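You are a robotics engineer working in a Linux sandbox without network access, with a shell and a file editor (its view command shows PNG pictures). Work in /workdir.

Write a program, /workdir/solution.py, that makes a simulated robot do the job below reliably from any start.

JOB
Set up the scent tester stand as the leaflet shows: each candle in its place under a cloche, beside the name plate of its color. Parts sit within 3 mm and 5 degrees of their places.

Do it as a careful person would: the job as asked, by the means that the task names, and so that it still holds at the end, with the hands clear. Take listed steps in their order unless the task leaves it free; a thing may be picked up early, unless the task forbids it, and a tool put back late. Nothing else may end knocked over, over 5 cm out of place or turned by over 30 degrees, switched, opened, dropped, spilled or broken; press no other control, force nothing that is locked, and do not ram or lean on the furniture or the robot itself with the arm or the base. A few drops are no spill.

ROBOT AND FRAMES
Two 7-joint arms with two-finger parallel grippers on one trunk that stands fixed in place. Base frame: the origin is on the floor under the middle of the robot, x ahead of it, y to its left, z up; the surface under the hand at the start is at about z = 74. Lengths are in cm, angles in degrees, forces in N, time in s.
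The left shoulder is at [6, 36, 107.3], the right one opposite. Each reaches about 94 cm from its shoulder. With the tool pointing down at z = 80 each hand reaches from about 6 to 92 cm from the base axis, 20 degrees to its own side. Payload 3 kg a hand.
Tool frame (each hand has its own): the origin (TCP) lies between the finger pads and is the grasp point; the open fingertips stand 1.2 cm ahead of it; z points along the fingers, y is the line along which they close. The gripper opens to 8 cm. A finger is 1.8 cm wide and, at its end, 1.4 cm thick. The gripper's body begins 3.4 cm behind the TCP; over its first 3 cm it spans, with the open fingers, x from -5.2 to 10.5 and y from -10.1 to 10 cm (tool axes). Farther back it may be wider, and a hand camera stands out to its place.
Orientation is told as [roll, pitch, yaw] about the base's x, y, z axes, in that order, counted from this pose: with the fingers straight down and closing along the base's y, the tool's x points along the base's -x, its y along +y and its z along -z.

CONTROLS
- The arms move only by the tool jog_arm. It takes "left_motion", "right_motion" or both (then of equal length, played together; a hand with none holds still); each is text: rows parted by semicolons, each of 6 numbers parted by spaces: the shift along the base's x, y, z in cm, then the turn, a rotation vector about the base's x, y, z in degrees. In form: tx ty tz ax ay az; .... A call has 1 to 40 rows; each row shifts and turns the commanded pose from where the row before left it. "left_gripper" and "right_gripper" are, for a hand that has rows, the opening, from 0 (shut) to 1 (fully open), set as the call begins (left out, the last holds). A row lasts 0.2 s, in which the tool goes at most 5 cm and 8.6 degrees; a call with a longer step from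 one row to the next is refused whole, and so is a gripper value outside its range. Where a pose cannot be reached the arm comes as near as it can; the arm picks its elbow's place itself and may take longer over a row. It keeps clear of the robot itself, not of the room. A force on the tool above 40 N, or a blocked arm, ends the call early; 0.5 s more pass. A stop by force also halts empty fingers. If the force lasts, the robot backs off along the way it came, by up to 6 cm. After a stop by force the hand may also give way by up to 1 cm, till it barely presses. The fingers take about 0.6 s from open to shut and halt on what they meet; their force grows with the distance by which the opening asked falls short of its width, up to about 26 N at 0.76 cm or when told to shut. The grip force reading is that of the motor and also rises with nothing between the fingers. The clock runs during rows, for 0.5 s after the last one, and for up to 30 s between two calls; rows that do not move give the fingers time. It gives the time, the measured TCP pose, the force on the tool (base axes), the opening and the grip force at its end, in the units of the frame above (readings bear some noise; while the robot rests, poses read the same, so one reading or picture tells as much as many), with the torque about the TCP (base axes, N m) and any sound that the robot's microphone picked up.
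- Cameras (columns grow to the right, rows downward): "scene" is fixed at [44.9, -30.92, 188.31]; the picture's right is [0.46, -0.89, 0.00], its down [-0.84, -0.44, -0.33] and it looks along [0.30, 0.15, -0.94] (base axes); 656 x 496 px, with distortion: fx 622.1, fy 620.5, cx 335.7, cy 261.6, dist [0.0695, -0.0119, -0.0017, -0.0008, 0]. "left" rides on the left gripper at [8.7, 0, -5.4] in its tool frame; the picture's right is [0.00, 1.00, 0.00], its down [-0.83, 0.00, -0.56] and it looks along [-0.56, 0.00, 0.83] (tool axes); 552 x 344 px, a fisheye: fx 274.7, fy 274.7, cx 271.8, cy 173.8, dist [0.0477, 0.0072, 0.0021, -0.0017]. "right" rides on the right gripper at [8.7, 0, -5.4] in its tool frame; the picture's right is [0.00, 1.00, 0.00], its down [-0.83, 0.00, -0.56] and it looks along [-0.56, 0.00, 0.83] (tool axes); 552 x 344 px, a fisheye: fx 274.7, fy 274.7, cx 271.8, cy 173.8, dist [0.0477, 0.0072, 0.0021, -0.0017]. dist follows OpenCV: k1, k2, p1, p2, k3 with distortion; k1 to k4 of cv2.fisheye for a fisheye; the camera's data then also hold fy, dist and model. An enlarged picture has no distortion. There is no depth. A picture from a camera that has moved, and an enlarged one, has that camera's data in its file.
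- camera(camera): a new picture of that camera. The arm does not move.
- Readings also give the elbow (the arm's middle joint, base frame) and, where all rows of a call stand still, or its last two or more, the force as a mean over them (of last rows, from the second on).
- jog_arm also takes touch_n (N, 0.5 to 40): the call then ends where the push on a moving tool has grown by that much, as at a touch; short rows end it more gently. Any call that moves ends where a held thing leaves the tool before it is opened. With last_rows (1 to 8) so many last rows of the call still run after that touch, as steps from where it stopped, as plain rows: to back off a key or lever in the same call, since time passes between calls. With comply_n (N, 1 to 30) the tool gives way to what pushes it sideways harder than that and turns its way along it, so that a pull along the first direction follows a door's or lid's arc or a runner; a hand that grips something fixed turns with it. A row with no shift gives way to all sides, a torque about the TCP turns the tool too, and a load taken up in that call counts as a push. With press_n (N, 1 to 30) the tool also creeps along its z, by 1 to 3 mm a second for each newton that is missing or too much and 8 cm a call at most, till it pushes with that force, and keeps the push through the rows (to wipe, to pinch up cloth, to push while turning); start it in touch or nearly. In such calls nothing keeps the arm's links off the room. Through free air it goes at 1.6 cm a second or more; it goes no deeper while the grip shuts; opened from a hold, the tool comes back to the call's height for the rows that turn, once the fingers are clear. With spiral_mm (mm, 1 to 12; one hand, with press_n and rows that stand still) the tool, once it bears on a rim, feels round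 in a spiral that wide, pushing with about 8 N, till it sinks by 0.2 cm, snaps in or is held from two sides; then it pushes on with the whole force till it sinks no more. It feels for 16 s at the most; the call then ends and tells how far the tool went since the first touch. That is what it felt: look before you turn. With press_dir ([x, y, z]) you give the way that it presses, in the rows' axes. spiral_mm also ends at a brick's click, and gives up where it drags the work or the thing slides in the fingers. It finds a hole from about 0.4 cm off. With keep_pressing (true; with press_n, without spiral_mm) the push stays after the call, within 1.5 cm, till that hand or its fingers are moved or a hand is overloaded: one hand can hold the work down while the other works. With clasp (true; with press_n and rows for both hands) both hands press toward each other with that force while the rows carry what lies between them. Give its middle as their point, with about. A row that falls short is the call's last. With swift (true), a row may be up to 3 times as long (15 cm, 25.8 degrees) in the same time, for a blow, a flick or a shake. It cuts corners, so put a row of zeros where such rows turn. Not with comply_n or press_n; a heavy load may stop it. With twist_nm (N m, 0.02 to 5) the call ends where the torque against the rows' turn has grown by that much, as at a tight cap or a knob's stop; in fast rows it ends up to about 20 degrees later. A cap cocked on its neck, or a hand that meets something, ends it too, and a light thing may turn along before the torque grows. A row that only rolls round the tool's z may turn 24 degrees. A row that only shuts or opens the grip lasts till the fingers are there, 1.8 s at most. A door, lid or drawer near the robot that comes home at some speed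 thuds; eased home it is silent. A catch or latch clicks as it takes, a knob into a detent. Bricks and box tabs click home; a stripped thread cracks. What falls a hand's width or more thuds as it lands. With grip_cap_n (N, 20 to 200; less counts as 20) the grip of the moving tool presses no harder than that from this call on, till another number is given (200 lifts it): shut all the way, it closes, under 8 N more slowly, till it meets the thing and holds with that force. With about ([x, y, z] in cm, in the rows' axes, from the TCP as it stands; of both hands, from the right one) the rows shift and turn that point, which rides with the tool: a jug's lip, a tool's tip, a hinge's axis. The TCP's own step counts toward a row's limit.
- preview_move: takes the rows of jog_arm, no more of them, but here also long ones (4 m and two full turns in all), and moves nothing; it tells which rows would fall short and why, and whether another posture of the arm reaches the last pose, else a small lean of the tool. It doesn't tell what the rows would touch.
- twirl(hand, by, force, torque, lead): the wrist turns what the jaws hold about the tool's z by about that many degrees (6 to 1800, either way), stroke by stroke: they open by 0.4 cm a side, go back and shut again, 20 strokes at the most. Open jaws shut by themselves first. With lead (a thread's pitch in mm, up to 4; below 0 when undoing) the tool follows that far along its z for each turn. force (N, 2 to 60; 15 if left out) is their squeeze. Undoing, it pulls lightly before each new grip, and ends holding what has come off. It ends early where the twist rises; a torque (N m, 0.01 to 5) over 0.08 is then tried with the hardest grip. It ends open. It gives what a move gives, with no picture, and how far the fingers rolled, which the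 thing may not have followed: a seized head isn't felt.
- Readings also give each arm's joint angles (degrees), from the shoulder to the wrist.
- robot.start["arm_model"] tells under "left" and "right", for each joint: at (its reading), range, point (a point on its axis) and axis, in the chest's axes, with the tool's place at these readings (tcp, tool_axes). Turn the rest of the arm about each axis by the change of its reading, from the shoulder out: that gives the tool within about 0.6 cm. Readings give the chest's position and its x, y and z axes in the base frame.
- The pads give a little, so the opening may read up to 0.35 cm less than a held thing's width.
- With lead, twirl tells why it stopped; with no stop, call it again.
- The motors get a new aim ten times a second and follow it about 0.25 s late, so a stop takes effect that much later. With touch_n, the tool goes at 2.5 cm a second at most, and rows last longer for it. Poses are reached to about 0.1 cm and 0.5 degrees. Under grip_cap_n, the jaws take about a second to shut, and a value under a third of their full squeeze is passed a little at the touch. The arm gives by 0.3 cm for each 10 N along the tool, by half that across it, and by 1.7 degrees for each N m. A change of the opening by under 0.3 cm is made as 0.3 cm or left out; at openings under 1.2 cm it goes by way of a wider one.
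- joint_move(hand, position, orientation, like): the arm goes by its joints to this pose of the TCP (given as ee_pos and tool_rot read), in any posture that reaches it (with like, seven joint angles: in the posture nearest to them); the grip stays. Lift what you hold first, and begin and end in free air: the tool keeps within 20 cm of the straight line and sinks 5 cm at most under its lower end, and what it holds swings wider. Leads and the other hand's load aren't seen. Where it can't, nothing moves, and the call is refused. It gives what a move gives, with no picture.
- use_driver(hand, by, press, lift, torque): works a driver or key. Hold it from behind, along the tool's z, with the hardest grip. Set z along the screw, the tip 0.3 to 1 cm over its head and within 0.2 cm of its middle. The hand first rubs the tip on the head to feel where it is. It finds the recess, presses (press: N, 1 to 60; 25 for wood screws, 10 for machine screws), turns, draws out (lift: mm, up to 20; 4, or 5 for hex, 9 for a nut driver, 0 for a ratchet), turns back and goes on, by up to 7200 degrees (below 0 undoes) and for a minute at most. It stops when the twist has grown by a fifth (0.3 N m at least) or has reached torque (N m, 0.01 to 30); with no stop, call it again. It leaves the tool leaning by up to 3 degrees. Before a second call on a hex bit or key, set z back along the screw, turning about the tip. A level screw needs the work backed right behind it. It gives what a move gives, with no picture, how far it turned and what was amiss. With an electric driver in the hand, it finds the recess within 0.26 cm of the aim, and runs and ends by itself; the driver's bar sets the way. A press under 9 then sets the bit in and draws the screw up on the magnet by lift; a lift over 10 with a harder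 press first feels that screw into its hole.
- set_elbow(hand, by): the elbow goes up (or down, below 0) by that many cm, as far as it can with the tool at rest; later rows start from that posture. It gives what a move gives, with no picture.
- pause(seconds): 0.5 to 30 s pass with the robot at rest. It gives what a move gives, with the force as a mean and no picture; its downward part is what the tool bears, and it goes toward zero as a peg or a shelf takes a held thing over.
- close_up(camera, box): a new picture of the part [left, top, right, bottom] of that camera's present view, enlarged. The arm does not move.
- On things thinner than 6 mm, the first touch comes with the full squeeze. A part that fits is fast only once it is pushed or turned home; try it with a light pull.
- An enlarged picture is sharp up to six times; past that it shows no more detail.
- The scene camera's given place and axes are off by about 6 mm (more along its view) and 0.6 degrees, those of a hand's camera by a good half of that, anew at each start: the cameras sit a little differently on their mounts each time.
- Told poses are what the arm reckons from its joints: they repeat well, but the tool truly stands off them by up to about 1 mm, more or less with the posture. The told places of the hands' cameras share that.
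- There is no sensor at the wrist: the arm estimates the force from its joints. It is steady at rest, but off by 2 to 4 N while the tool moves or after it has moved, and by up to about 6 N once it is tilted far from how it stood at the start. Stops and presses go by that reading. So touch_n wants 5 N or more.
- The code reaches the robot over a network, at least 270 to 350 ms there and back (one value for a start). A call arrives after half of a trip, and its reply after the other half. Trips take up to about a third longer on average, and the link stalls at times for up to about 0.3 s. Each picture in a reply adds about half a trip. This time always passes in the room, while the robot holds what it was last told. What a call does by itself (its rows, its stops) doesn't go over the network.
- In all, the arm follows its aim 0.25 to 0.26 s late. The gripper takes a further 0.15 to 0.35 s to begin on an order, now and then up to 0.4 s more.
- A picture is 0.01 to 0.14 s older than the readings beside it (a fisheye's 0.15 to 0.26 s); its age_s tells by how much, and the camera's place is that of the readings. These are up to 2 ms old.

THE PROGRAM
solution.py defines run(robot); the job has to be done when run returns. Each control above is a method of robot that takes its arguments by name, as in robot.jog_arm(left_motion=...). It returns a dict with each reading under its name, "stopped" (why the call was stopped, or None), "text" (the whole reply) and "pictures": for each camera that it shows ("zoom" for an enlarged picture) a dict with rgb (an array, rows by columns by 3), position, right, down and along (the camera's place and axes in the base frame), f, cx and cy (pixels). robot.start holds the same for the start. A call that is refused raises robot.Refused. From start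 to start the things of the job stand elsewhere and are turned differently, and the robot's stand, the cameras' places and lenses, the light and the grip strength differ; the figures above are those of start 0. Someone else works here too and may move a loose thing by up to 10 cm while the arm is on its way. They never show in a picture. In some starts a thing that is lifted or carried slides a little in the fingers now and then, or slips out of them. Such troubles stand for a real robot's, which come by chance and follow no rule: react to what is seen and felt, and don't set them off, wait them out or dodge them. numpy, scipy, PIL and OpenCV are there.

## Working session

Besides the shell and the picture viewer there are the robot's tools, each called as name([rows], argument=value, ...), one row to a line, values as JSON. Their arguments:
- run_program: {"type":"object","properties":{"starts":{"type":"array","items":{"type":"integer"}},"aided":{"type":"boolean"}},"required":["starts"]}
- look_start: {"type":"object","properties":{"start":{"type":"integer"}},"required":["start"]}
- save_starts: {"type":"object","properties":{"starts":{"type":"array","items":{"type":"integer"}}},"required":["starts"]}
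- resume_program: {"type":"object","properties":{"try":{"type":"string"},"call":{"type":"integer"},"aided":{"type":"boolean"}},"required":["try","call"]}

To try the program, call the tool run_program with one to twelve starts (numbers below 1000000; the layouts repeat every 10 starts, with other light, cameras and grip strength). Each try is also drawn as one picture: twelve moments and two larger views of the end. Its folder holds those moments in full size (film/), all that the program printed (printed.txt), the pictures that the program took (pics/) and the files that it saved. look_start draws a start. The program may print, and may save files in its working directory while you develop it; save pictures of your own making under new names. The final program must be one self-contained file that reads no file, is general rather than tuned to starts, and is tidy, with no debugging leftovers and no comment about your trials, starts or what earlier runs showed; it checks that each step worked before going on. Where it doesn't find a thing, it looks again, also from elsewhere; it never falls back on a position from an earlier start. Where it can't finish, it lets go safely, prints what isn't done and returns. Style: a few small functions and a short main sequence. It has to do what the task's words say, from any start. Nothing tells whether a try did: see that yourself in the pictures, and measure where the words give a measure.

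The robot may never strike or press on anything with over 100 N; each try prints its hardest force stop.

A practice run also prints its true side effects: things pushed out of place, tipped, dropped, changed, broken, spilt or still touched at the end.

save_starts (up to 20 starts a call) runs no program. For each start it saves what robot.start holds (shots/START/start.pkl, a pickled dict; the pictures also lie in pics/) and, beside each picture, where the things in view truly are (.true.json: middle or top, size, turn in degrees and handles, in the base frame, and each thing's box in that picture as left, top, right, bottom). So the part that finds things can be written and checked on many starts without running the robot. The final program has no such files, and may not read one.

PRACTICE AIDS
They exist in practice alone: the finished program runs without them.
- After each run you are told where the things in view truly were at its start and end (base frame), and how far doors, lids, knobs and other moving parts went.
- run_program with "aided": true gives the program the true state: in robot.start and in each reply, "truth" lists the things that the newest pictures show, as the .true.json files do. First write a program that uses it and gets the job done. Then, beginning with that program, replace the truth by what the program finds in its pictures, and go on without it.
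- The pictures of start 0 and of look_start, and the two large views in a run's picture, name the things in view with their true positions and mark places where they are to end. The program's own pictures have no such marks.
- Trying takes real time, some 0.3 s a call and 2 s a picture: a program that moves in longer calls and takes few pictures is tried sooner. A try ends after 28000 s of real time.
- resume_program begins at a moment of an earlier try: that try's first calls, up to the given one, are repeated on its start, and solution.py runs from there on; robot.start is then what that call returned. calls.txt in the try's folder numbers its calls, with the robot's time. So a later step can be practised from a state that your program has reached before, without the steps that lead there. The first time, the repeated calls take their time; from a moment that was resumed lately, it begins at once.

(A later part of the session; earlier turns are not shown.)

```bash
cd /workdir && cat src/c_search.py src/d_arm.py
```

```text
# ---------------------------------------------------------------- searching the table

CELL = 0.4
GRID = np.stack(np.meshgrid(np.arange(53, 98, CELL), np.arange(-85, 65, CELL), [0.0], indexing="ij"), -1)[:, :, 0]
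TINTS = {  # log of red to green, of blue to green and of green, each against the table's grey
    "base": (0.3, -0.25, -0.6), "tier": (0.2, -0.35, 0.42), "header": (-0.07, -0.1, -0.95),
    "purple": (0.28, 0.42, -0.1), "green": (-0.3, -0.54, 0.15), "yellow": (0.18, -0.95, 0.4), "pink": (0.43, 0.04, 0.1)}
FOOT = {"side": 0.5, "header": 0.6, "plate": 0.6}  # how high these stand in their racks
LEVELS = {"base": [1.5], "tier": [1.1], "candle": [2.3], "header": [2, 4], "plate": [0.8, 3.7]}
YAWS = {"base": range(-180, 180, 4), "tier": range(-90, 90, 3), "side": (-96, -90, -84),
        "header": range(-108, -71, 6), "plate": range(-120, -59, 15)}


def in_sight(view, points):
    pixels = view.project(points)
    return pixels, view.holds(pixels) & ~Solids(view.screens).hide(view.T[:3, 3], points).reshape(points.shape[:-1])


def likeness(view, tint, table):
    """For each pixel, how near its colour is to a tint."""
    logs = np.log(view.image + 4)
    pixels, shown = in_sight(view, GRID[::3, ::3] + table * UP)
    samples = view.sample(pixels, logs)[shown]
    grey = samples[np.argsort(np.abs(samples[:, 0] - samples[:, 2]))[:len(samples) // 2]]
    miss = (logs - np.median(grey, 0)) @ [[1, 0, 0], [-1, -1, 1], [0, 1, 0]] - tint
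    return np.exp(-0.5 * norm(miss / [0.1, 0.07 + 0.2 * abs(tint[1]), 0.4]) ** 2).astype(np.float32)


def colour_scores(part, views, table, yaws):
    """For each yaw and place, how well the part's colour fills its body and stays out of its surroundings."""
    images = [likeness(view, TINTS[part.colour or part.kind], table) for view in views]
    steps = np.arange(-45, 46) * CELL
    patch = np.stack(np.meshgrid(steps, steps, [0.0], indexing="ij"), -1)[:, :, 0]
    scores = np.zeros((len(yaws), *GRID.shape[:2]))
    for level in LEVELS[part.kind]:
        sights = [in_sight(view, GRID + (table + FOOT.get(part.kind, 0) + level) * UP) for view in views]
        votes = sum(view.sample(pixels, image) * shown for view, image, (pixels, shown) in zip(views, images, sights))
        votes = votes / (sum(shown for _, shown in sights) + 0.3)
        for score, yaw in zip(scores, yaws):
            upright = Solids([Part(part.kind, flat(0, 0, -level, yaw))])
            upright.half[:, 2] += 3 * (len(LEVELS[part.kind]) == 1)
            away = upright.distance(patch).reshape(patch.shape[:2])
            inside, around = away < 0.2, (away > 0.5) & (away < 1.7)
            score += cv2.filter2D(votes, -1, inside / inside.sum() - around / around.sum(), borderType=0)
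    return scores / len(LEVELS[part.kind])


def edge_scores(part, views, table, yaw):
    """For each place, how well the pictures' edges run along the outline of a part that stands there."""
    scores, counts = np.zeros((2, *GRID.shape[:2]))
    for view in views:
        dy, dx = np.gradient(np.log(view.image + 15), axis=(0, 1))
        xx, xy, yy = (cv2.GaussianBlur(a.sum(-1), (0, 0), 0.8) for a in (dx * dx, dx * dy, dy * dy))
        grain = np.dstack([yy - xx, -2 * xy]) / (xx + yy + part.shape.faint ** 2)[..., None]
        shown = in_sight(view, GRID + (table + 3) * UP)[1]
        for i, j in product(*(range(0, size, 20) for size in scores.shape)):
            tile = np.s_[i:i + 20, j:j + 20]
            if shown[tile].any():
                middle = GRID[tile].mean((0, 1))
                pieces = outline(Part(part.kind, flat(*middle[:2], table + FOOT.get(part.kind, 0), yaw)), view.T[:3, 3])
                run = np.diff(view.project(pieces), axis=1)[:, 0]
                angle, weight = 2 * np.arctan2(run[:, 1], run[:, 0]), shown[tile] * norm(run).sum()
                found = view.sample(view.project(GRID[tile][:, :, None] - middle + pieces.mean(1)), grain)
                scores[tile] += weight * (found * np.c_[np.cos(angle), np.sin(angle)]).sum(-1).mean(-1)
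                counts[tile] += weight
    return scores / (counts + 30)


@lru_cache(1)
def score_map(kind, colour, views, table):
    """For each place, the best score of a kind of part and the yaw that gives it."""
    part, yaws = Part(kind, colour=colour), YAWS.get(kind, [-90])
    if kind in LEVELS:
        scores = colour_scores(part, views, table, yaws)
    else:
        scores = np.array([edge_scores(part, views, table, yaw) for yaw in yaws])
    return scores.max(0), np.take(yaws, scores.argmax(0))


def search(part, views, level, others, near=None):
    """Poses that a part may have on top of the others at some level, near a point; likeliest first, with scores."""
    under, over = (Solids(others).distance(GRID + (level + z) * UP).reshape(GRID.shape[:2]) for z in (-0.3, 1.5))
    allowed = (under < 0) & (over > 1.3) & (near is None or norm((GRID - near)[..., :2]) < 14)
    if not allowed.any():
        return
    best, yaw = score_map(part.kind, part.colour, tuple(views), level)
    best = best * allowed
    while best.max() > 0.15:
        spot = np.unravel_index(best.argmax(), best.shape)
        yield flat(*GRID[spot][:2], level + FOOT.get(part.kind, 0), yaw[spot]), best[spot]
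        best[norm(GRID - GRID[spot]) < 3] = -1


# ---------------------------------------------------------------- the arms

SHOULDER = {"left": np.array([6, 36, 107.3]), "right": np.array([6, -36, 107.3])}
UPPER_ARM, FOREARM, SPAN = 32.66, 39.28, 71.6
CAMERA = np.array([8.7, 0, -5.4])  # in the tool's axes
GAZE = np.array([-0.42, 0, 0.907])  # the middle of the camera's view that the fingers leave free


def aimed(place, yaw=0.0, pitch=0.0):
    """A tool pose that points down, or by the pitch away from its camera's side."""
    return pose(place, rot("yz", (-pitch, yaw)) @ DOWN)


def bearing(T):
    """A tool pose as place, lean and yaw, in which it can be blended with another without winding up the wrist."""
    x, y, z, w = Rotation.from_matrix(T[:3, :3] @ DOWN).as_quat(canonical=True)
    yaw = 2 * np.degrees(np.arctan2(z, w))
    return np.r_[T[:3, 3], Rotation.from_matrix(rot("z", -yaw) @ T[:3, :3] @ DOWN).as_rotvec(degrees=True)[:2], yaw]


def blend(A, B, shares):
    a, b = bearing(A), bearing(B)
    return [pose(c[:3], rot("z", c[5]) @ twist([0, 0, 0, *c[3:5], 0])[:3, :3] @ DOWN)
            for c in a + np.outer(shares, b - a)]


def joints(hand, T):
    """Elbow, wrist centre and the direction from it to the tool's axis, for a raised elbow."""
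    z = T[:3, 2]
    forearm = unit(T[:3, 3] - 20.7 * z - SHOULDER[hand])
    for _ in range(3):
        out = unit(forearm - (forearm @ z) * z)
        wrist = T[:3, 3] - 20.7 * z - 8.8 * out
        length, line = norm(wrist - SHOULDER[hand]), unit(wrist - SHOULDER[hand])
        along = min((length ** 2 + UPPER_ARM ** 2 - FOREARM ** 2) / (2 * length), UPPER_ARM)
        elbow = SHOULDER[hand] + along * line + np.sqrt(UPPER_ARM ** 2 - along ** 2) * unit(UP - line[2] * line)
        forearm = unit(wrist - elbow)
    return elbow, wrist, out


def wrist_turn(hand, T):
    ahead = joints(hand, T)[1] - SHOULDER[hand]
    return abs(bearing(T)[5] - np.degrees(np.arctan2(ahead[1], ahead[0])))


def reaches(hand, T, spare=0.3):
    elbow, wrist, out = joints(hand, T)
    forearm = unit(wrist - elbow)
    return (28 < norm(wrist - SHOULDER[hand]) < SPAN - spare and wrist[0] > 30 and forearm @ T[:3, 2] < 0.95
            and T[:3, 2] @ unit(UP - forearm[2] * forearm) < -0.15 and wrist_turn(hand, T) < 145)


def drawn_in(hand, T):
    """The pose, brought nearer to the shoulder if it is out of reach."""
    for _ in range(4):
        line = joints(hand, T)[1] - SHOULDER[hand]
        T = shifted(T, -max(norm(line) - SPAN, 0) * unit(line * [1, 1, 0]))
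    return T


@lru_cache(None)
def gripper(gap):
    """The hand's shape for an opening, and balls (x, y, z, radius) that fill it."""
    fingers = [block((-0.9, 0.9), sorted(side * (gap / 2 + np.array(y))), z) for side in (-1, 1) for y, z in (
        ((0, 1.45), (-0.7, 1.2)), ((1, 2.1), (-1.6, -0.7)), ((1.2, 2.7), (-3.4, -1.6)))]
    body = [block((-2.3, 2.3), (-10.2, 10.2), (-10.5, -3.4)), block((-5.3, -2.3), (-1.9, 1.9), (-8, -4.1)),
            block((7, 11.3), (-1.5, 1.5), (-8.2, -4.5)), block((2.3, 7), (-1, 1), (-9.5, -7))]
    balls = [(*box[:3] + spot, r) for boxes, r in ((fingers, 0.3), (body, 0.9)) for box in boxes for spot in product(
        *(np.linspace(r - half, half - r, int(np.ceil((half - r) / r)) + 1) for half in box[3:6]))]
    balls += [(0, 0, z, 4.7) for z in (-13, -17, -21)] + [(0, 7, -13, 2.8), (0, -8, -10, 2.2)]
    return Shape(fingers + body + [drum(4.7, (-26, -10.5))]), np.array(balls)


def arm_balls(hand, T, gap):
    """Balls that fill the hand and the arm."""
    elbow, wrist, out = joints(hand, T)
    fork, back = np.cross(T[:3, 2], out), unit(elbow - wrist)
    links = [wrist + a * back + b * fork for a in (0, 6, 12, 18) for b in (0, 7.8)] + [wrist + 4.4 * out]
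    links += [*np.linspace(wrist + 22 * back, elbow, 4), *np.linspace(elbow, SHOULDER[hand], 5)]
    balls = gripper(round(gap, 1))[1]
    return np.r_[np.c_[apply(T, balls[:, :3]), balls[:, 3]], np.c_[links, np.full(len(links), 5.4)]]


def apart(balls, others):
    return (norm(balls[:, None, :3] - others[:, :3]) - balls[:, 3:] - others[:, 3]).min()


class Arms:
    def __init__(self, robot):
        self.robot, self.readings = robot, robot.start
        self.mount = {hand: np.eye(4) for hand in HANDS}  # from a camera's told pose to its true one
        self.lens = {hand: View(hand, robot.start["pictures"][hand]) for hand in HANDS}
        self.seat = {hand: inv(self.tool(hand)) @ self.lens[hand].told for hand in HANDS}

    def tool(self, hand):
        return pose(self.readings[f"{hand}_ee_pos"], rot("xyz", self.readings[f"{hand}_tool_rot"]) @ DOWN)

    def gap(self, hand):
        return self.readings[f"{hand}_finger_gap"]

    def balls(self, hand):
        return arm_balls(hand, self.tool(hand), self.gap(hand))

    def part(self, hand, T=None):
        return Part("hand", self.tool(hand) if T is None else T, shape=gripper(round(max(self.gap(hand), 0), 1))[0])

    def follow(self, hand, poses, gap=None, **options):
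        """Takes the tool through the poses, one a row. Tells whether it got to the last without a stop."""
        if gap is not None:
            options[f"{hand}_gripper"] = float(np.clip(gap / 8, 0, 1))
        poses = [self.tool(hand), *poses]
        rows = [" ".join(f"{v:.4f}" for v in between(A, B)) for A, B in zip(poses, poses[1:])]
        for k in range(0, len(rows), 40):
            self.readings = self.robot.jog_arm(**{f"{hand}_motion": ";".join(rows[k:k + 40])}, **options)
            if self.readings["stopped"]:
                return False
        miss = between(self.tool(hand), poses[-1])
        return norm(miss[:3]) < 0.6 and norm(miss[3:]) < 3

    def glide(self, hand, *stops, pace=3.0, **options):
        """Goes straight from stop to stop, easing in and out, by at most pace cm a row."""
        poses = [self.tool(hand)]
        for stop in stops:
            way = bearing(stop) - bearing(poses[-1])
            rows = int(1.6 * max(norm(way[:3]) / pace, (norm(way[3:5]) + abs(way[5])) / min(8, 4 * pace))) + 1
            poses += blend(poses[-1], stop, np.sin(np.linspace(0, np.pi / 2, rows + 1)[1:]) ** 2)
        return self.follow(hand, [drawn_in(hand, T) for T in poses[1:]], **options)

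    def set_gap(self, hand, gap, **options):
        self.follow(hand, [self.tool(hand)] * 7, gap, **options)
        return self.gap(hand)

    def shut(self, hand):
        self.follow(hand, [self.tool(hand)], 0)
        return self.gap(hand)

    def look(self, hand, at=None):
        """A picture from a hand, enlarged round some points if they are given."""
        screens = [self.part(each) for each in HANDS]
        if at is None:
            return View(hand, self.robot.camera(camera=hand)["pictures"][hand], self.mount[hand], screens)
        lens = self.lens[hand]
        lens.T = self.tool(hand) @ self.seat[hand] @ self.mount[hand]
        pixels, size = lens.project(at), np.array(lens.image.shape[1::-1])
        low, high = np.clip(pixels.min(0) - 20, 0, size - 60), np.clip(pixels.max(0) + 20, 60, size)
        reply = self.robot.close_up(camera=hand, box=[int(v) for v in (*low, *high)])
        return View(hand, reply["pictures"]["zoom"], self.mount[hand], screens)
```

```bash
cd /workdir && cat src/e_bench.py src/f_plan.py
```

```text
# ---------------------------------------------------------------- knowing what stands where

HOME = {"left": aimed((48, 50, 108)), "right": aimed((48, -60, 108))}
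STATIONS = {"left": (44, 24, 4, -15), "right": (-14, -33, -52, -71)}
OTHER = {"left": "right", "right": "left"}
COLOURS = ("green", "purple", "pink", "yellow")

# How far a pose may be off: shifts along and turns about its own axes.
LOOSE = np.array([0.5, 0.5, 0.03, 0.1, 0.1, 3])
RACKED = np.array([0.4, 0.4, 0.05, 0.3, 0.3, 3])
HELD = np.array([0.4, 0.1, 0.4, 1.2, 4, 1])  # in the tool's axes
CLAMPED = np.array([0.4, 0.05, 0.4, 0.2, 4, 0.25])  # the same, for a board that is held by its faces
ASKEW = np.array([0.5, 0.5, 0.3, 3, 3, 4])
PLACED = np.array([0.2, 0.2, 0.2, 1, 1, 1])
STAND = np.array([0.15, 0.15, 0.08, 0, 0, 0.3])
PLAY = np.array([0.03, 0.03, 0.02, 0.15, 0.15, 0.1])
MOUNT = np.array([0.3, 0.3, 0.4, 0.4, 0.4, 0.4])
SLOP = np.array([0.06, 0.06, 0.06, 0.06, 0.06, 0.06])
GONE, SEEN, SURE = 0.25, 0.35, 0.5  # shares of a part's edges that are found in pictures


class Trouble(Exception):
    """A step went wrong, and may be tried again."""


class Stuck(Exception):
    """The job can't go on."""


def viewing(target, yaw, pitch, distance):
    """The tool pose whose camera looks at a point."""
    T = aimed(target, yaw, pitch)
    return shifted(T, -T[:3, :3] @ (distance * GAZE + CAMERA))


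class Bench(Arms):
    def __init__(self, robot):
        super().__init__(robot)
        self.table = 74.0
        self.parts = []  # all that has been found
        self.stand = []  # the base and the parts in place on it
        self.lost = []  # the parts that have to be looked for again
        self.load = None  # the part that a hand holds, the plan for it, and where to stand it in case of trouble

    def around(self, *without):
        return [Part("table", pose(self.table * UP))] + [part for part in self.parts if part not in without]

    def way(self, hand, T, load=None):
        """Stops on the way to a pose: up, across above everything, and down."""
        here = self.tool(hand)
        points = gripper(8.0)[1][:, :3] if load is None else apply(inv(here), load.points())
        ends = [shifted(P, max(self.table + 22.5 - min(apply(P, points)[:, 2].min(), P[2, 3] - 2), 0) * UP)
                for P in (here, T)]
        return [*ends, T]

    def travel(self, hand, T, load=None, **options):
        if not self.glide(hand, *self.way(hand, T, load), pace=4.5 if load is None else 2.5, **options) and (
                self.readings["stopped"] or not self.glide(hand, T) and norm(between(self.tool(hand), T)[:3]) > 2):
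            raise Trouble(f"the {hand} hand was held up on its way")

    def go_home(self, hand):
        if norm(between(self.tool(hand), HOME[hand])) > 2:
            self.travel(hand, HOME[hand])

    def visit(self, hand, T, **options):
        self.go_home(OTHER[hand])
        self.travel(hand, drawn_in(hand, T), **options)
        return self.look(hand)

    def overview(self, near=None):
        """Pictures from a row of places over the table, or from those near a point."""
        return [self.visit(hand, aimed((58, y, 106)), gap=8) for hand in HANDS for y in STATIONS[hand]
                if near is None or abs(y - near[1]) < 30]

    def circle(self, hand, target):
        """Pictures of a point from several sides."""
        turn = 1 if hand == "right" else -1
        return [self.visit(hand, self.way(hand, viewing(target, yaw * turn, pitch, 32))[1], gap=8)
                for yaw, pitch in ((-25, -15), (25, -25), (80, -10), (30, 18))]

    def refit(self, part, views, spread=None, reach=1.2):
        """Fits a part that stands by itself, and gives the share of its edges that is seen."""
        views = sorted(views, key=lambda view: norm(view.T[:3, 3] - part.T[:3, 3]))[:6]
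        cameras, movers = [view.T for view in views], self.stand if part in self.stand[:1] else [part]
        if spread is None:
            spread = RACKED if part.kind in FOOT else LOOSE
        freedoms = [(movers, spread, part.T)] + [([view], SLOP) for view in views]
        share = fit(freedoms, [part], views, self.around(part), reach)[part]
        for view, T in zip(views, cameras):
            view.T = T
        return share

    def put(self, part, T):
        """Takes a part to be at a pose; the base takes along what is on it."""
        for rider in self.stand[1:] if part in self.stand[:1] else ():
            rider.T = T @ inv(part.T) @ rider.T
        part.T = T

    def likeliest(self, part, views, guesses, spread=None):
        """Fits a part from several guesses, each a pose and a weight, and keeps the best. Gives the share that is seen."""
        best = (0, 0, part.T)
        for T, weight in guesses:
            self.put(part, T)
            share = self.refit(part, views, spread)
            if share > SEEN and share * weight > best[0]:
                best = (share * weight, share, part.T)
        self.put(part, best[2])
        return best[1]

    def find(self, part, views, near=None):
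        """Searches the views for a part, on the table and on the stand. Gives the share of its edges that is seen."""
        others = [p for p in self.around(*self.stand if part in self.stand else [part]) if "rack" not in p.kind]
        tops = [p for p in others if p.kind in ("base", "tier") and near is not None and part.round]
        levels = {self.table} | {round(p.points()[:, 2].mean() + p.shape.solids[0, 5], 1) for p in tops}
        hits = [hit for level in levels for hit in islice(search(part, views, level, others, near), 2)]
        return self.likeliest(part, views, [(T @ flat(0, 0, 0, turn), score) for T, score in hits
                                            for turn in ((0, 180) if part.kind == "base" else (0,))])

    def find_again(self, part):
        """Looks for a part where it last was and stood, then round there, then from farther off, then everywhere."""
        last, near = part.T, part.T[:3, 3] * [1, 1, 0] + self.table * UP
        views = self.circle("left" if near[1] > 0 else "right", near)
        guesses = [(T, 1) for T in (last, part.was) if T is not None]
        if self.likeliest(part, views, guesses, None if part.kind == "base" else ASKEW) < SURE:
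            if not (self.find(part, views, near) or self.find(part, views + self.overview(near), near)
                    or self.find(part, self.overview()) or self.likeliest(part, views, guesses)):
                raise Stuck(f"the {part.name} is not to be seen")
        self.review(views, part)

    def review(self, views, *without):
        """Notes the loose parts that should be in plain sight in the views, and are not."""
        for part in self.around(*self.stand, *without):
            if part.round or part.kind == "tier":
                points, T = part.points(), part.T
                plain = [view for view in views if norm(view.T[:3, 3] - T[:3, 3]) < 38 and np.mean(
                    in_sight(view, points)[1] & ~Solids(self.around(part)).hide(view.T[:3, 3], points + 0.05 * UP)) > 0.8]
                if plain and self.refit(part, plain) < GONE:
                    self.lost.append(part)
                part.T = T

    def add(self, part, views):
        """Finds a part for the first time; if need be with more pictures, which are added to the views."""
        for hand, y in (("right", -45), ("left", 20), ("right", -15), (None, None)):
            if self.find(part, views):
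                self.parts.append(part)
                return part
            if hand:
                views += self.circle(hand, np.array([72, y, self.table + 4]))
        raise Stuck(f"no {part.name} is to be seen")

    def calibrate(self, base, views):
        """Learns from pictures of the base how the cameras sit on the hands, and how high the table is."""
        for hand in HANDS[::-1]:
            views += self.circle(hand, base.T[:3, 3])
        mine = [[view for view in views if view.hand == hand] for hand in HANDS]
        fit([([base], np.array([0.5, 0.5, 0.2, 0, 0, 1]))] + [(group, MOUNT) for group in mine], [base], views, reach=1.5)
        self.mount = {hand: inv(group[0].told) @ group[0].T for hand, group in zip(HANDS, mine)}
        self.table = base.T[2, 3]

    def survey(self):
        """Finds the whole kit, and the racks that hold some of it."""
        views = self.overview()
        self.stand = [self.add(Part("base"), views)]
        self.calibrate(self.stand[0], views)
        for kind, colour in [("tier", None)] * 2 + list(product(["candle"], COLOURS)):
            self.add(Part(kind, colour=colour), views)
        for kind, colours in (("header", [None]), ("side", [None] * 2), ("plate", COLOURS)):
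            racked = [self.add(Part(kind, colour=colour), views) for colour in colours]
            middle = np.mean([part.T for part in racked], 0)
            self.parts.append(Part(f"{kind} rack", flat(*middle[:2, 3], self.table, yaw_of(middle))))
            for part in racked:
                self.refit(part, views)
        for kind in ["cup"] + ["cloche"] * 4:
            self.add(Part(kind), views)

    def kit(self, kind, colour=None):
        return [part for part in self.parts if (part.kind, part.colour) == (kind, colour) and part not in self.stand]

    def viewpoint(self, hand, part, tools):
        """Where a hand sees most of a part, from another side than the other hand, which is to take these poses."""
        worker = np.concatenate([arm_balls(OTHER[hand], T, 8) for T in tools])
        worker = worker[worker[:, 3] > 0.5][::2]
        points, solids = part.points(), Solids(self.around())
        screens = Solids(self.around(part) + [self.part(OTHER[hand], tools[0])])
        target, options = points.mean(0), []
        for yaw, pitch, distance in product(range(-120, 121, 20), (10, 25, 40), (25, 33)):
            T = viewing(target, yaw, pitch, distance)
            if reaches(hand, T):
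                eye = apply(T, CAMERA)
                across = norm(np.cross(unit(eye - target), unit(apply(tools[0], CAMERA) - target)))
                options.append((np.mean(~screens.hide(eye, points)) * (0.6 + across) - distance / 80, T))
        for _, T in sorted(options, key=lambda option: -option[0]):
            stops = self.way(hand, T)
            passed = [arm_balls(hand, P, 8) for P in [T, *blend(*stops[:2], (1, 0.75, 0.5, 0.25))]]
            if all(solids.room(balls).min() > 2.5 and apart(balls[::2], worker) > 3 for balls in passed):
                return T
        raise Trouble(f"the {hand} hand has no view of the {part.name}")

    def measure(self, part, hand, supports, spread, *pivot):
        """Fits a part at a hand, and with the other hand's help the parts of the stand that are to bear it."""
        views, freedoms, before = [self.look(hand)], [], part.T
        if supports:
            near = part.points()
            views.append(self.look(OTHER[hand], np.concatenate([near + step for step in np.r_[np.eye(3), -np.eye(3)] * 4])))
            freedoms += [(self.stand, STAND, self.stand[0].T)] + [([view], SLOP) for view in views]
            freedoms += [([support], PLAY) for support in supports if support.kind != "base"]
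        fitted = [part, *supports]
        for widen in (1, 3):
            part.T = before
            shares = fit([([part], spread * widen, *pivot), *freedoms], fitted, views, self.around(*fitted), 1 + widen / 2)
            if shares[part] > SEEN:
                break
        else:
            part.T = before
            raise Trouble(f"the {part.name} is not at the {hand} hand")
        if supports and max(shares[support] for support in supports) < GONE:
            self.lost.append(self.stand[0])
            raise Trouble("the stand is not where it was")
        return shares


# ---------------------------------------------------------------- choosing grips and places

# A hold: the tool's yaw on the part, the width between the pads, their x and y, and the height of the fingertips.
Hold = namedtuple("Hold", "yaw width x y tips cost drop", defaults=(0, 0))
HOLDS = {
    "side": [Hold(90, 0.9, 0, y, 7, (1.7 - y) / 2) for y in (1.7, 0.3)],
    "tier": [Hold(0, 5.8, x, 0, 0.3, abs(x) / 5) for x in (0, -2, 2, -4, 4)],
    "header": [Hold(yaw, 0.6, 0, 0, tips, tips) for yaw in (0, 180) for tips in (1, 2.4)],
    "plate": [Hold(yaw, width, 0, 0, tips, 1.5 * tips) for yaw, width in ((0, 0.3), (180, 0.3), (90, 4.4))
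              for tips in (1.1, 1.8, 2.5)] + [Hold(90, 4.4, 0, 0, 3.45, 7, 0.7)],
    "candle": [Hold(0, 3.8, 0, 0, 0.8)],
    "cloche": [Hold(0, 1.54, 0, 0, 5.05)],
    "cup": [Hold(0, 3.6, 0, 0, 1.2)],
}
PINCH = Hold(0, 0.6, 12.2, 0, 2.2)  # on the near end of a header that is too far off for upright fingers
PITCHES = (0, 10, -10, 18, -18, 25, -25, 30, 35)
Plan = namedtuple("Plan", "cost hand hold gap grip start end")  # start and end are turns of the part, in its own axes


def about(point, axis, angle):
    return pose(point) @ pose(axes=rot(axis, angle)) @ pose(-np.array(point))


def turns(part):
    """The turns that leave a part looking the same."""
    return [flat(0, 0, 0, yaw) for yaw in range(0, 360, 15 if part.round else 180 if part.kind == "tier" else 360)]


def leans():
    """The header as it will lie between leaning pads, which press it a little to the back wall of its rack."""
    return [pose((0, 0.15, 0)) @ about((0, 0, 3.15), "x", angle) for angle in range(12, 30)]


def above(T, height):
    return shifted(T, height * UP)


def strain(hand, T, gap, solids):
    """What it costs to bring a hand down to a pose and up again; inf if it can't be done."""
    if not reaches(hand, T, 0.1):
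        return np.inf
    room = np.inf
    for height in (0, 1.5, 4, 8, 12):
        room = np.minimum(room, solids.room(arm_balls(hand, drawn_in(hand, above(T, height)), gap)))
        if room.min() < 0.04:
            return np.inf
    return (np.maximum(1 - room, 0) ** 2).sum() + wrist_turn(hand, T) / 300 + (not reaches(hand, T, 0.35))


def easiest(hand, T, options, grip, gap, solids):
    """Of some turns of a part at a pose, the one at which a grip costs least, and that cost."""
    costs = [strain(hand, T @ turn @ grip, gap, solids) + 30 * (1 - turn[2, 2]) for turn in options]
    return options[np.argmin(costs)], min(costs)


def takes(bench, part, start, without=()):
    """The ways to take a part that stands at a pose, the easiest first."""
    far = part.kind == "header" and start[0, 3] > 88
    solids, found = Solids(bench.around(part, *without) + [Part(part.kind, start)]), []
    for hand, hold, pitch in product(HANDS, [PINCH] if far else HOLDS[part.kind], [0] if far else PITCHES):
        height = hold.tips + 1.2 * np.cos(np.radians(pitch)) + 0.9 * abs(np.sin(np.radians(pitch)))
        grip, gap = aimed((hold.x, hold.y, height), hold.yaw, pitch), max(hold.width + 0.8, 2.5 if far else 2)
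        turn, cost = easiest(hand, start, leans() if far else turns(part), grip, gap, solids)
        if cost < np.inf:
            found.append(Plan(cost + hold.cost + abs(pitch) / 15, hand, hold, gap, grip, turn, None))
    return sorted(found, key=lambda plan: plan.cost)


def plan_move(bench, part, ways, end):
    """Of some ways to take a part, the easiest to bring it to a pose with, or None."""
    best = None
    for plan in ways:
        if best is None or plan.cost < best.cost:
            T = above(end, plan.hold.drop)
            solids = Solids(bench.around(part) + [Part(part.kind, T)])
            turn, cost = easiest(plan.hand, T, turns(part), plan.grip, plan.gap, solids)
            if plan.cost + cost < (best.cost if best else np.inf):
                best = plan._replace(cost=plan.cost + cost, end=turn)
    return best


def free_places(bench, part, keep_off=()):
    """Poses on the table with room all round for a part, the nearest first."""
    middle, solids = bench.stand[0].T[1, 3], Solids([*bench.around(part)[1:], *keep_off])
    places = []
    for x, y, yaw in product(range(59, 80, 3), np.arange(-58, 56, 2) + middle, (0,) if part.round else (0, 180, -90)):
        T = flat(x, y, bench.table, yaw)
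        points = part.points(T)[::3]
        room = solids.distance(points).min()
        if room > 2 and points[:, 0].min() > 56 and np.abs(points[:, 1] - middle).max() < 62:
            places.append((norm(T[:2, 3] - part.T[:2, 3]) - 10 * min(room, 6), T))
    return [T for _, T in sorted(places, key=lambda place: place[0])][::3]
```

```bash
cd /workdir && cat src/g_job.py devlog.py build.py
```

```text
# ---------------------------------------------------------------- handling

ENTRY = {"side": 1.1, "tier": 1.4, "header": 3.1, "plate": 0.8, "candle": 0.6, "cloche": 2.5, "cup": 1.0}  # depth of seat
PUSH = {"side": 12, "tier": 12, "header": 12}  # force that ends a descent, if not the gentle one
GENTLE = 8


def near(part, goal, beside, off=0.3):
    """Whether all of a part's foot is no more than so far beside, and so far above or below, where it belongs."""
    foot = part.shape.pieces[part.shape.pieces[:, 0, 2] == 0, 0]
    miss = apply(part.T, foot) - apply(goal, foot)
    return norm(miss[:, :2]).max() < beside and np.abs(miss[:, 2]).max() < off


def holds(bench, plan):
    return max(plan.hold.width - 0.5, 0.08) < bench.gap(plan.hand) < plan.hold.width + 0.4


def check_held(bench, part, plan, supports=()):
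    """Finds where the part now sits in the fingers."""
    pivot = 2 if plan.hold is PINCH else 1 if supports and not part.round else 0.15  # else it is hard to see
    spread = (CLAMPED if plan.hold.width < 1 else HELD) * [1, 1, 1, 1, pivot, 1]
    if not holds(bench, plan):
        raise Trouble(f"the {part.name} is not in the fingers")
    bench.measure(part, plan.hand, supports, spread, bench.tool(plan.hand))


def ease_out(bench, header, hand):
    """Raises the pinched header's far end, then its near end. It rights itself in the pads as it leaves the rack."""
    tool, corner = bench.tool(hand), (13.5, 0, 1.1)
    poses = [header.T @ about(corner, "y", angle) @ inv(header.T) @ tool for angle in np.linspace(0, 9, 6)[1:]]
    for back, up in [(0, 0.4)] * 2 + [(0.15, 0.2)] * 4 + [(0.4, 0.8)] * 3:
        poses.append(shifted(poses[-1], header.T[:3, :3] @ [0, -back, up]))
    bench.follow(hand, poses)


def confirm(bench, part, view):
    """Makes sure that a part and its neighbours still stand where they did."""
    before = part.T
    if bench.refit(part, [view]) < SEEN or not near(part, before, 1):
        bench.put(part, before)
        raise Trouble(f"the {part.name} is not where it was")
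    bench.review([view], part)
    if bench.lost:
        raise Trouble(f"the {bench.lost[0].name} is not where it was")


def pick(bench, part, plan, place=None):
    """Looks at a part, takes it and lifts it. In case of trouble it is to be stood at a place, or back."""
    hand = plan.hand
    confirm(bench, part, bench.visit(hand, above(part.T @ plan.start @ plan.grip, 12), gap=plan.gap,
                                     grip_cap_n=30 if part.kind in ("side", "tier") else 20))
    T, part.was = part.T @ plan.start @ plan.grip, part.T
    if not (bench.glide(hand, above(T, 3.5), pace=1.5)
            and bench.glide(hand, T, pace=0.4, **{} if plan.hold is PINCH else {"touch_n": GENTLE})):
        raise Trouble(f"the fingers met something at the {part.name}")
    if bench.shut(hand) < max(plan.hold.width - 0.5, 0.08):
        raise Trouble(f"the fingers missed the {part.name}")
    if plan.hold is PINCH:
        ease_out(bench, part, hand)
    bench.glide(hand, above(bench.tool(hand), 2), above(bench.tool(hand), 6), pace=1)
    part.T = bench.tool(hand) @ inv(plan.grip)
    bench.load = (part, plan, part.was if place is None else place @ plan.end)
    check_held(bench, part, plan)


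def carry(bench, part, hand, goal, far=False, **options):
    """Moves a hand so that its part comes to a pose."""
    grip = inv(part.T) @ bench.tool(hand)
    try:
        return bench.travel(hand, drawn_in(hand, goal @ grip), part) if far else bench.glide(hand, goal @ grip, **options)
    finally:
        part.T = bench.tool(hand) @ inv(grip)


def release(bench, plan):
    bench.set_gap(plan.hand, plan.gap)
    bench.load, tool = None, bench.tool(plan.hand)
    bench.glide(plan.hand, above(tool, 3), above(tool, 10), pace=1)


def set_down(bench, part, plan, place):
    """Stands the held part at a place; one that is held by its end comes down on its other end first."""
    hand, goal = plan.hand, place @ about((13.5, 0, 0), "y", -3 * (plan.hold is PINCH))
    carry(bench, part, hand, above(goal, 5), far=True)
    check_held(bench, part, plan)
    carry(bench, part, hand, above(goal, 1.5), pace=1)
    carry(bench, part, hand, above(goal, -0.6), pace=0.15, touch_n=GENTLE)
    release(bench, plan)
    part.T = place


def insert(bench, part, plan, seat, supports):
    """Brings the held part over its seat, lines it up by both cameras, lowers it and lets go once it is home."""
    hand, entry = plan.hand, ENTRY[part.kind]
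    tolerance = 0.25 if part.kind == "cloche" else 0.3  # all else is located by its seat

    def goal(height=0.0):
        return above(seat() @ plan.end, height)

    carry(bench, part, hand, goal(entry + 2.5), far=True)
    tool = goal() @ inv(part.T) @ bench.tool(hand)
    tools = [tool, bench.tool(hand), above(tool, 10)]
    bench.travel(OTHER[hand], bench.viewpoint(OTHER[hand], Part(part.kind, goal(entry / 2)), tools), gap=8)
    for _ in range(4):
        for _ in range(4):
            check_held(bench, part, plan, supports)
            if near(part, goal(entry + 0.5), 0.2, 0.35):
                break
            carry(bench, part, hand, goal(entry + 0.5), pace=0.5, touch_n=GENTLE)
        carry(bench, part, hand, goal(entry + 0.3), pace=0.2)
        carry(bench, part, hand, goal(plan.hold.drop or -0.3), pace=0.2, touch_n=PUSH.get(part.kind, GENTLE))
        check_held(bench, part, plan, supports)
        if near(part, goal(plan.hold.drop), tolerance - 0.05, min(entry * 0.6, 0.45)):
            break
        carry(bench, part, hand, above(part.T, entry + 0.5), pace=0.5)
    else:
        bench.lost.append(bench.stand[0])
        raise Trouble(f"the {part.name} does not go home")
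    release(bench, plan)
    part.T = seat()
    bench.measure(part, hand, supports, LOOSE if part.kind == "cloche" else PLACED)
    if not near(part, seat(), tolerance):
        raise Trouble(f"the {part.name} does not sit right")


def let_go(bench):
    """Stands what a hand still holds at a safe place, and takes both hands out of the way."""
    if bench.load and holds(bench, bench.load[1]):
        part, plan, place = bench.load
        carry(bench, part, plan.hand, above(part.T, 4), pace=1)
        bench.go_home(OTHER[plan.hand])
        try:
            set_down(bench, part, plan, place)
        except Trouble:
            bench.glide(plan.hand, above(bench.tool(plan.hand), -6), pace=0.3, touch_n=GENTLE)
    bench.load = None
    for hand in HANDS:
        if bench.gap(hand) < 7.5 and bench.readings[f"{hand}_gripper_force"] > 5:
            bench.set_gap(hand, bench.gap(hand) + 0.8)
    for hand in sorted(HANDS, key=lambda hand: -bench.tool(hand)[2, 3]):
        bench.go_home(hand)


def persist(bench, part, step):
    """Repeats a step till it says that it is done; after trouble the part is looked for anew."""
    for _ in range(7):
        try:
            if bench.lost:
                let_go(bench)
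            for other in list(dict.fromkeys(bench.lost)):
                bench.find_again(other)
            bench.lost = []
            if step():
                return
        except Trouble as trouble:
            print(f"Trying again: {trouble}.")
            bench.lost.append(part)
    raise Stuck(f"the {part.name} could not be moved")


def ways_to_take(bench, part):
    """The ways to take a part; loose things that leave the hand no room are moved first."""
    if not takes(bench, part, part.T):
        loose = [other for other in bench.parts if other.round and other is not part and other not in bench.stand]
        for plan in takes(bench, part, part.T, loose)[:1]:
            T = part.T @ plan.start @ plan.grip
            for other in loose:
                if strain(plan.hand, T, plan.gap, Solids([other])) == np.inf:
                    put_aside(bench, other, keep_off=[bench.part(plan.hand, above(T, height)) for height in (0, -4, -8)])
    return takes(bench, part, part.T)


def put_aside(bench, part, places=(), keep_off=(), then=None):
    """Moves a part to one of some places or to a free one; if asked, to one from where it can go on to a pose."""
    def step():
        ways = ways_to_take(bench, part)
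        for place in [*places, *free_places(bench, part, keep_off)]:
            plan = plan_move(bench, part, ways, place)
            if plan and (then is None or plan_move(bench, part, takes(bench, part, place), then)):
                pick(bench, part, plan, place)
                set_down(bench, part, plan, place @ plan.end)
                return True
        raise Stuck(f"there is no way to move the {part.name}")
    persist(bench, part, step)


def install(bench, part, seat, supports):
    """Puts a part in its seat, which is a function of the supports as they stand."""
    def step():
        plan = plan_move(bench, part, ways_to_take(bench, part), seat())
        if plan is None:
            return put_aside(bench, part, then=seat())
        pick(bench, part, plan)
        insert(bench, part, plan, seat, supports)
        return True
    persist(bench, part, step)
    bench.stand.append(part)
    return part


def slide_base(bench, base):
    """Clears the way and draws the base, by its round well, square to the robot and near enough for both arms."""
    def sweep(y):
        near, square = flat(66.8, y, bench.table, yaw_of(base.T)), flat(66.8, y, bench.table, -90)
        return [moved(A, between(A, B) * share) for A, B in ((base.T, near), (near, square))
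                for share in np.linspace(0, 1, int(norm(between(A, B)) / 0.8) + 2)[1:]]

    def in_way(poses):
        swept = Solids([Part("base", T) for T in poses])
        return [p for p in bench.around(base)[1:] if swept.distance(p.points()).min() < (1 if p.round else 0.4)]

    def step():
        poses = min((sweep(base.T[1, 3] + dy) for dy in (0, -1, 1, -2, 2, -3)),
                    key=lambda poses: sum(1 if p.round else 99 for p in in_way(poses)))
        for part in in_way(poses):
            put_aside(bench, part, keep_off=[Part("base", T) for T in [base.T, *poses[::4], poses[-1]]])
        solids, passed = Solids(bench.around(base)), (base.T, poses[len(poses) // 2], poses[-1])
        hooks = [(hand, aimed(WELL + [0, 0, 1.8], yaw)) for hand in HANDS for yaw in range(0, 360, 30)]
        hand, hook = min(hooks, key=lambda h: sum(strain(h[0], T @ h[1], 1, solids) for T in passed))
        confirm(bench, base, bench.visit(hand, above(base.T @ hook, 15), gap=0, grip_cap_n=200))
        if not (bench.glide(hand, above(base.T @ hook, 3)) and bench.glide(hand, base.T @ hook, pace=0.2, touch_n=GENTLE)):
            raise Trouble("the fingers missed the base's well")
        bench.set_gap(hand, 2)
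        bench.follow(hand, [T @ hook for T in sweep(poses[-1][1, 3])])
        base.T = bench.tool(hand) @ inv(hook)
        base.T = flat(*base.T[:2, 3], bench.table, yaw_of(base.T))
        bench.set_gap(hand, 0)
        bench.glide(hand, above(bench.tool(hand), 4), pace=1)
        if bench.refit(base, [bench.visit(hand, viewing(base.T[:3, 3], 0, 0, 30), gap=8)], reach=2) < SEEN:
            raise Trouble("the base did not follow")
        return near(base, poses[-1], 1)
    persist(bench, base, step)


# ---------------------------------------------------------------- the job


def on(support, place):
    return lambda: support.T @ pose(place)


def across(sides, place):
    """A seat that spans the same place on the left and on the right side."""
    def seat():
        left, right = (apply(side.T, place) for side in sides)
        return flat(*(left + right) / 2, np.degrees(np.arctan2(*(right - left)[1::-1])))
    return seat


def assemble(bench):
    bench.survey()
    base, header = bench.stand[0], bench.kit("header")[0]
    slide_base(bench, base)
    put_aside(bench, header, [base.T @ pose(LEDGE)])  # once the sides stand, the arm can't get at the header's rack
    sides = [install(bench, side, on(base, GROOVE * [x, 1, 1]), [base])
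             for x, side in zip((-1, 1), sorted(bench.kit("side"), key=lambda part: -part.T[1, 3]))]
    lower, upper = (install(bench, tier, across(sides, step), [base, *sides]) for tier, step in zip(bench.kit("tier"), STEPS))
    install(bench, header, across(sides, NOTCH), [upper, *sides])
    places = {"green": (lower, 1), "purple": (lower, -1), "pink": (upper, 1), "yellow": (upper, -1)}
    for kind, place in (("plate", SLOT), ("candle", DISH)):
        for colour, (tier, x) in places.items():
            install(bench, bench.kit(kind, colour)[0], on(tier, place * [x, 1, 1]), [base, tier])
    for tier, x in places.values():
        cloche = min(bench.kit("cloche"), key=lambda part: norm(part.T[:3, 3] - base.T[:3, 3]))
        install(bench, cloche, on(tier, (DISH[0] * x, 0, 1.2)), [base, tier])
    install(bench, bench.kit("cup")[0], on(base, WELL), [base, lower])


def run(robot):
    bench = Bench(robot)
    try:
        assemble(bench)
        print("The stand is set up.")
    except (Trouble, Stuck, robot.Refused) as trouble:
        print(f"Not finished: {trouble}. In place: {', '.join(part.name for part in bench.stand) or 'nothing'}.")
    with suppress(Trouble, robot.Refused):
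        let_go(bench)


# ======================= DEV ONLY
import pickle as _pk, time as _tm, base64 as _b64, traceback as _tb
np.set_printoptions(precision=2, suppress=True, linewidth=200)
_print = print; _LOG = open('log.txt', 'w', buffering=1)
def print(*a):
    _print(*a, file=_LOG)
    if _D.loud and not str(a[0]).startswith((' ', 'add', 'plan', '===', 'table', 'checkp')): _print(*a)
class _D: loud = True; n = 0; truth = []; ck = []; fits = []; depth = 0; step = 0; bench = None
def _tp(T): return np.r_[T[:3, 3], Rotation.from_matrix(T[:3, :3]).as_euler('xyz', degrees=True)]
class _Robot:
    def __init__(s, r):
        s.r = r; s.start = r.start; s.Refused = r.Refused
        if _RESUME:
            _D.n = _RESUME[-1]['n']; a, b = s.camera(camera='left'), s.camera(camera='right')
            s.start = {**r.start, **b, 'pictures': {**a['pictures'], **b['pictures']}}
    def __getattr__(s, k):
        def f(**a):
            out = getattr(s.r, k)(**a); _D.n += 1
            for p in out.get('pictures', {}).values(): p['call'] = _D.n
            if out.get('truth'): _D.truth = out['truth']
            if k == 'jog_arm' and _D.verbose:
                h = 'left' if 'left_motion' in a else 'right'
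                if a.get('touch_n') or a.get(h + '_gripper') == 0: print(f'    #{_D.n} jog {h[0]}', out[h + '_ee_pos'], 'F', out[h + '_contact_force'], 'gap', out[h + '_finger_gap'], out[h + '_gripper_force'])
            if out.get('stopped'):
                h = 'left' if 'left_motion' in a else 'right'
                print(f'   #{_D.n} STOP', str(out['stopped'])[:90], out[h + '_ee_pos'], out[h + '_contact_force'])
            snd = [l for l in out.get('text', '').split('\n') if 'sound' in l.lower() or 'heard' in l.lower()]
            if snd: print(f'   #{_D.n} SOUND', snd)
            return out
        return f
def _vs_truth(part):
    things = _D.truth['things'] if isinstance(_D.truth, dict) else _D.truth
    key = {'side': 'stepped', 'header': 'header'}.get(part.kind, part.kind)
    ts = [t for t in things if key in t['name'] and (not part.colour or part.colour in t['name'])]
    if not ts: return ''
    c = apply(part.T, [0, 0, ts[0]['size'][2] / 2]); t = min(ts, key=lambda t: norm(c - t['centre']))
    if norm(c - t['centre']) > 15: return ''
    return f" dT={c - t['centre']} dyaw={0 if part.round else (yaw_of(part.T) - t['yaw'] + 90) % 180 - 90:.1f} tilt={t['tilt']}"
def _lite(p): return (p.kind, p.colour, p.T.copy(), p.shape.solids if p.kind == 'hand' else None)
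_fit = fit
def fit(freedoms, parts, views, others=(), reach=1.0):
    rec = dict(n=_D.n, parts=[_lite(p) for p in parts], others=[_lite(p) for p in others], reach=reach,
               views=[(v.hand, {k: x for k, x in v.lens.items() if k != 'rgb'}, v.T.copy(), [_lite(p) for p in v.screens]) for v in views],
               freedoms=[([('p', parts.index(t)) if t in parts else ('v', views.index(t)) for t in f[0] if t in parts or t in views], *[np.array(x) for x in f[1:]]) for f in freedoms])
    out = _fit(freedoms, parts, views, others, reach)
    rec.update(after=[p.T.copy() for p in parts], vafter=[v.T.copy() for v in views], share=[out[p] for p in parts]); _D.fits.append(rec)
    return out
def _wrap(owner, name, after=None, before=None):
    f = getattr(owner, name) if owner else globals()[name]
    def g(*a, **k):
        c = before(*a, **k) if before else None
        r = f(*a, **k)
        if after: after(r, c, *a, **k)
        return r
    setattr(owner, name, g) if owner else globals().__setitem__(name, g)
def _log_measure(r, T0, b, part, hand, *a, **k):
    print(f'  #{_D.n} f{len(_D.fits) - 1} measure {part.name} at {_tp(part.T)} moved {between(T0, part.T)} sh', ' '.join(f'{v:.2f}' for v in r.values()), f'gap {b.gap(hand)}' + _vs_truth(part))
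def _log_refit(r, T0, b, part, views, *a, **k):
    if len(views) < 3: print(f'  #{_D.n} f{len(_D.fits) - 1} refit {part.name} at {_tp(part.T)} moved {between(T0, part.T)[[0, 1, 5]]} sh {r:.2f}' + _vs_truth(part))
    else: _D.last = getattr(_D, 'last', []) + [round(float(r), 2)]
def _log_add(r, c, b, part, views):
    print(f'add {part.name} {_tp(part.T)} {_D.last} nv={len(views)}' + _vs_truth(part)); _D.last = []
def _log_plan(r, t0, b, part, ways, end, *a, **k):
    start = part.T
    if r: print(f'plan {part.name} ->{end[:3, 3]}', r and f'{r.hand} cost {r.cost:.2f} {tuple(round(float(x), 2) for x in r.hold)} tool0 {bearing(start @ r.start @ r.grip)} tool1 {bearing(end @ r.end @ r.grip)}', f'{_tm.process_time() - t0:.1f}s')
def _log_error(r, c, part, goal, *a):
    if _D.verbose: print(f'      err {r} {between(goal, part.T)}')
_D.verbose = True
def _log_follow(r, c, b, hand, poses, *a, **k):
    if not r and not b.readings['stopped']: print(f'   #{_D.n} MISS {hand} {between(b.tool(hand), poses[-1])} to {bearing(poses[-1])} q {b.readings[hand + "_joint angles"]}', repr(b.readings.get('text', ''))[:300])
_wrap(Arms, 'follow', _log_follow)
_wrap(Bench, 'measure', _log_measure, lambda b, part, *a, **k: part.T.copy())
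_wrap(Bench, 'refit', _log_refit, lambda b, part, *a, **k: part.T.copy())
_wrap(Bench, 'add', _log_add)
_wrap(Bench, 'find_again', lambda r, c, b, part: (print(f'  #{_D.n} FOUND {part.name} {_tp(part.T)} {getattr(_D, "last", 0)}' + _vs_truth(part)), setattr(_D, 'last', [])))
_wrap(Bench, 'calibrate', lambda r, c, b, *a: print('table', round(b.table, 2), [_tp(m) for m in b.mount.values()]))
_wrap(None, 'plan_move', _log_plan, lambda *a, **k: _tm.process_time())
_wrap(None, 'near', _log_error)
def _save():
    _pk.dump(dict(ck=_D.ck, fits=_D.fits), open('dev.pkl', 'wb'))
def _state(b): return dict(parts=[_lite(p)[:3] for p in b.parts], stand=[b.parts.index(p) for p in b.stand], mount=dict(b.mount), table=b.table, n=_D.n)
def _top(owner, name):
    f = getattr(owner, name) if owner else globals()[name]
    def g(b, *a, **k):
        if _D.depth: return f(b, *a, **k)
        i = _D.step; _D.step += 1
        if _RESUME and i < len(_RESUME):
            if i == 0:
                s = _RESUME[-1]; b.parts = [Part(kd, T, c) for kd, c, T in s['parts']]; b.stand = [b.parts[0]]; b.mount = s['mount']; b.table = s['table']
            b.stand[:] = [b.parts[j] for j in _RESUME[i]['stand']]; _D.ck.append(_RESUME[i])
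            return b.stand[-1]
        if i >= _STOP: raise SystemExit
        _D.depth += 1
        print(f'=== step {i} {name} {a[0].name if a else ""} call {_D.n} t={b.readings["t"]:.0f} cpu={_tm.process_time():.0f}')
        try: r = f(b, *a, **k)
        finally: _D.depth -= 1
        _D.ck.append(_state(b))
        return r
    setattr(owner, name, g) if owner else globals().__setitem__(name, g)
for _o, _n in ((Bench, 'survey'), (None, 'slide_base'), (None, 'put_aside'), (None, 'install')): _top(_o, _n)
_run = run
def run(robot):
    try: _run(_Robot(robot))
    except SystemExit: pass
    except Exception: print(_tb.format_exc()[-700:])
    finally: _save(); print('checkpoints', [c['n'] for c in _D.ck], f'cpu={_tm.process_time():.0f}')
"""build.py [final] | [stop=N] [resume=RUNDIR:STEP]  (STEP = number of steps done)"""
import sys,glob,pickle,base64
a=dict(x.split('=') for x in sys.argv[1:] if '=' in x)
s=''.join(open(f).read() for f in sorted(glob.glob('/workdir/src/*.py')))
if 'final' not in sys.argv:
    s+=open('/workdir/devlog.py').read()+f"_STOP={a.get('stop',999)}\n"
    if 'resume' in a:
        r,k=a['resume'].split(':'); d=glob.glob(f'/workdir/runs/{r}*')[0]; ck=pickle.load(open(d+'/dev.pkl','rb'))['ck'][:int(k)]
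        s+=f"_RESUME=_pk.loads(_b64.b64decode({base64.b64encode(pickle.dumps(ck))!r}))\n"; print(d,'call',ck[-1]['n'])
    else: s+="_RESUME=None\n"
    if 'extra' in a: s+=open(a['extra']).read()
open('/workdir/solution.py','w').write(s); compile(s,'s','exec')
```

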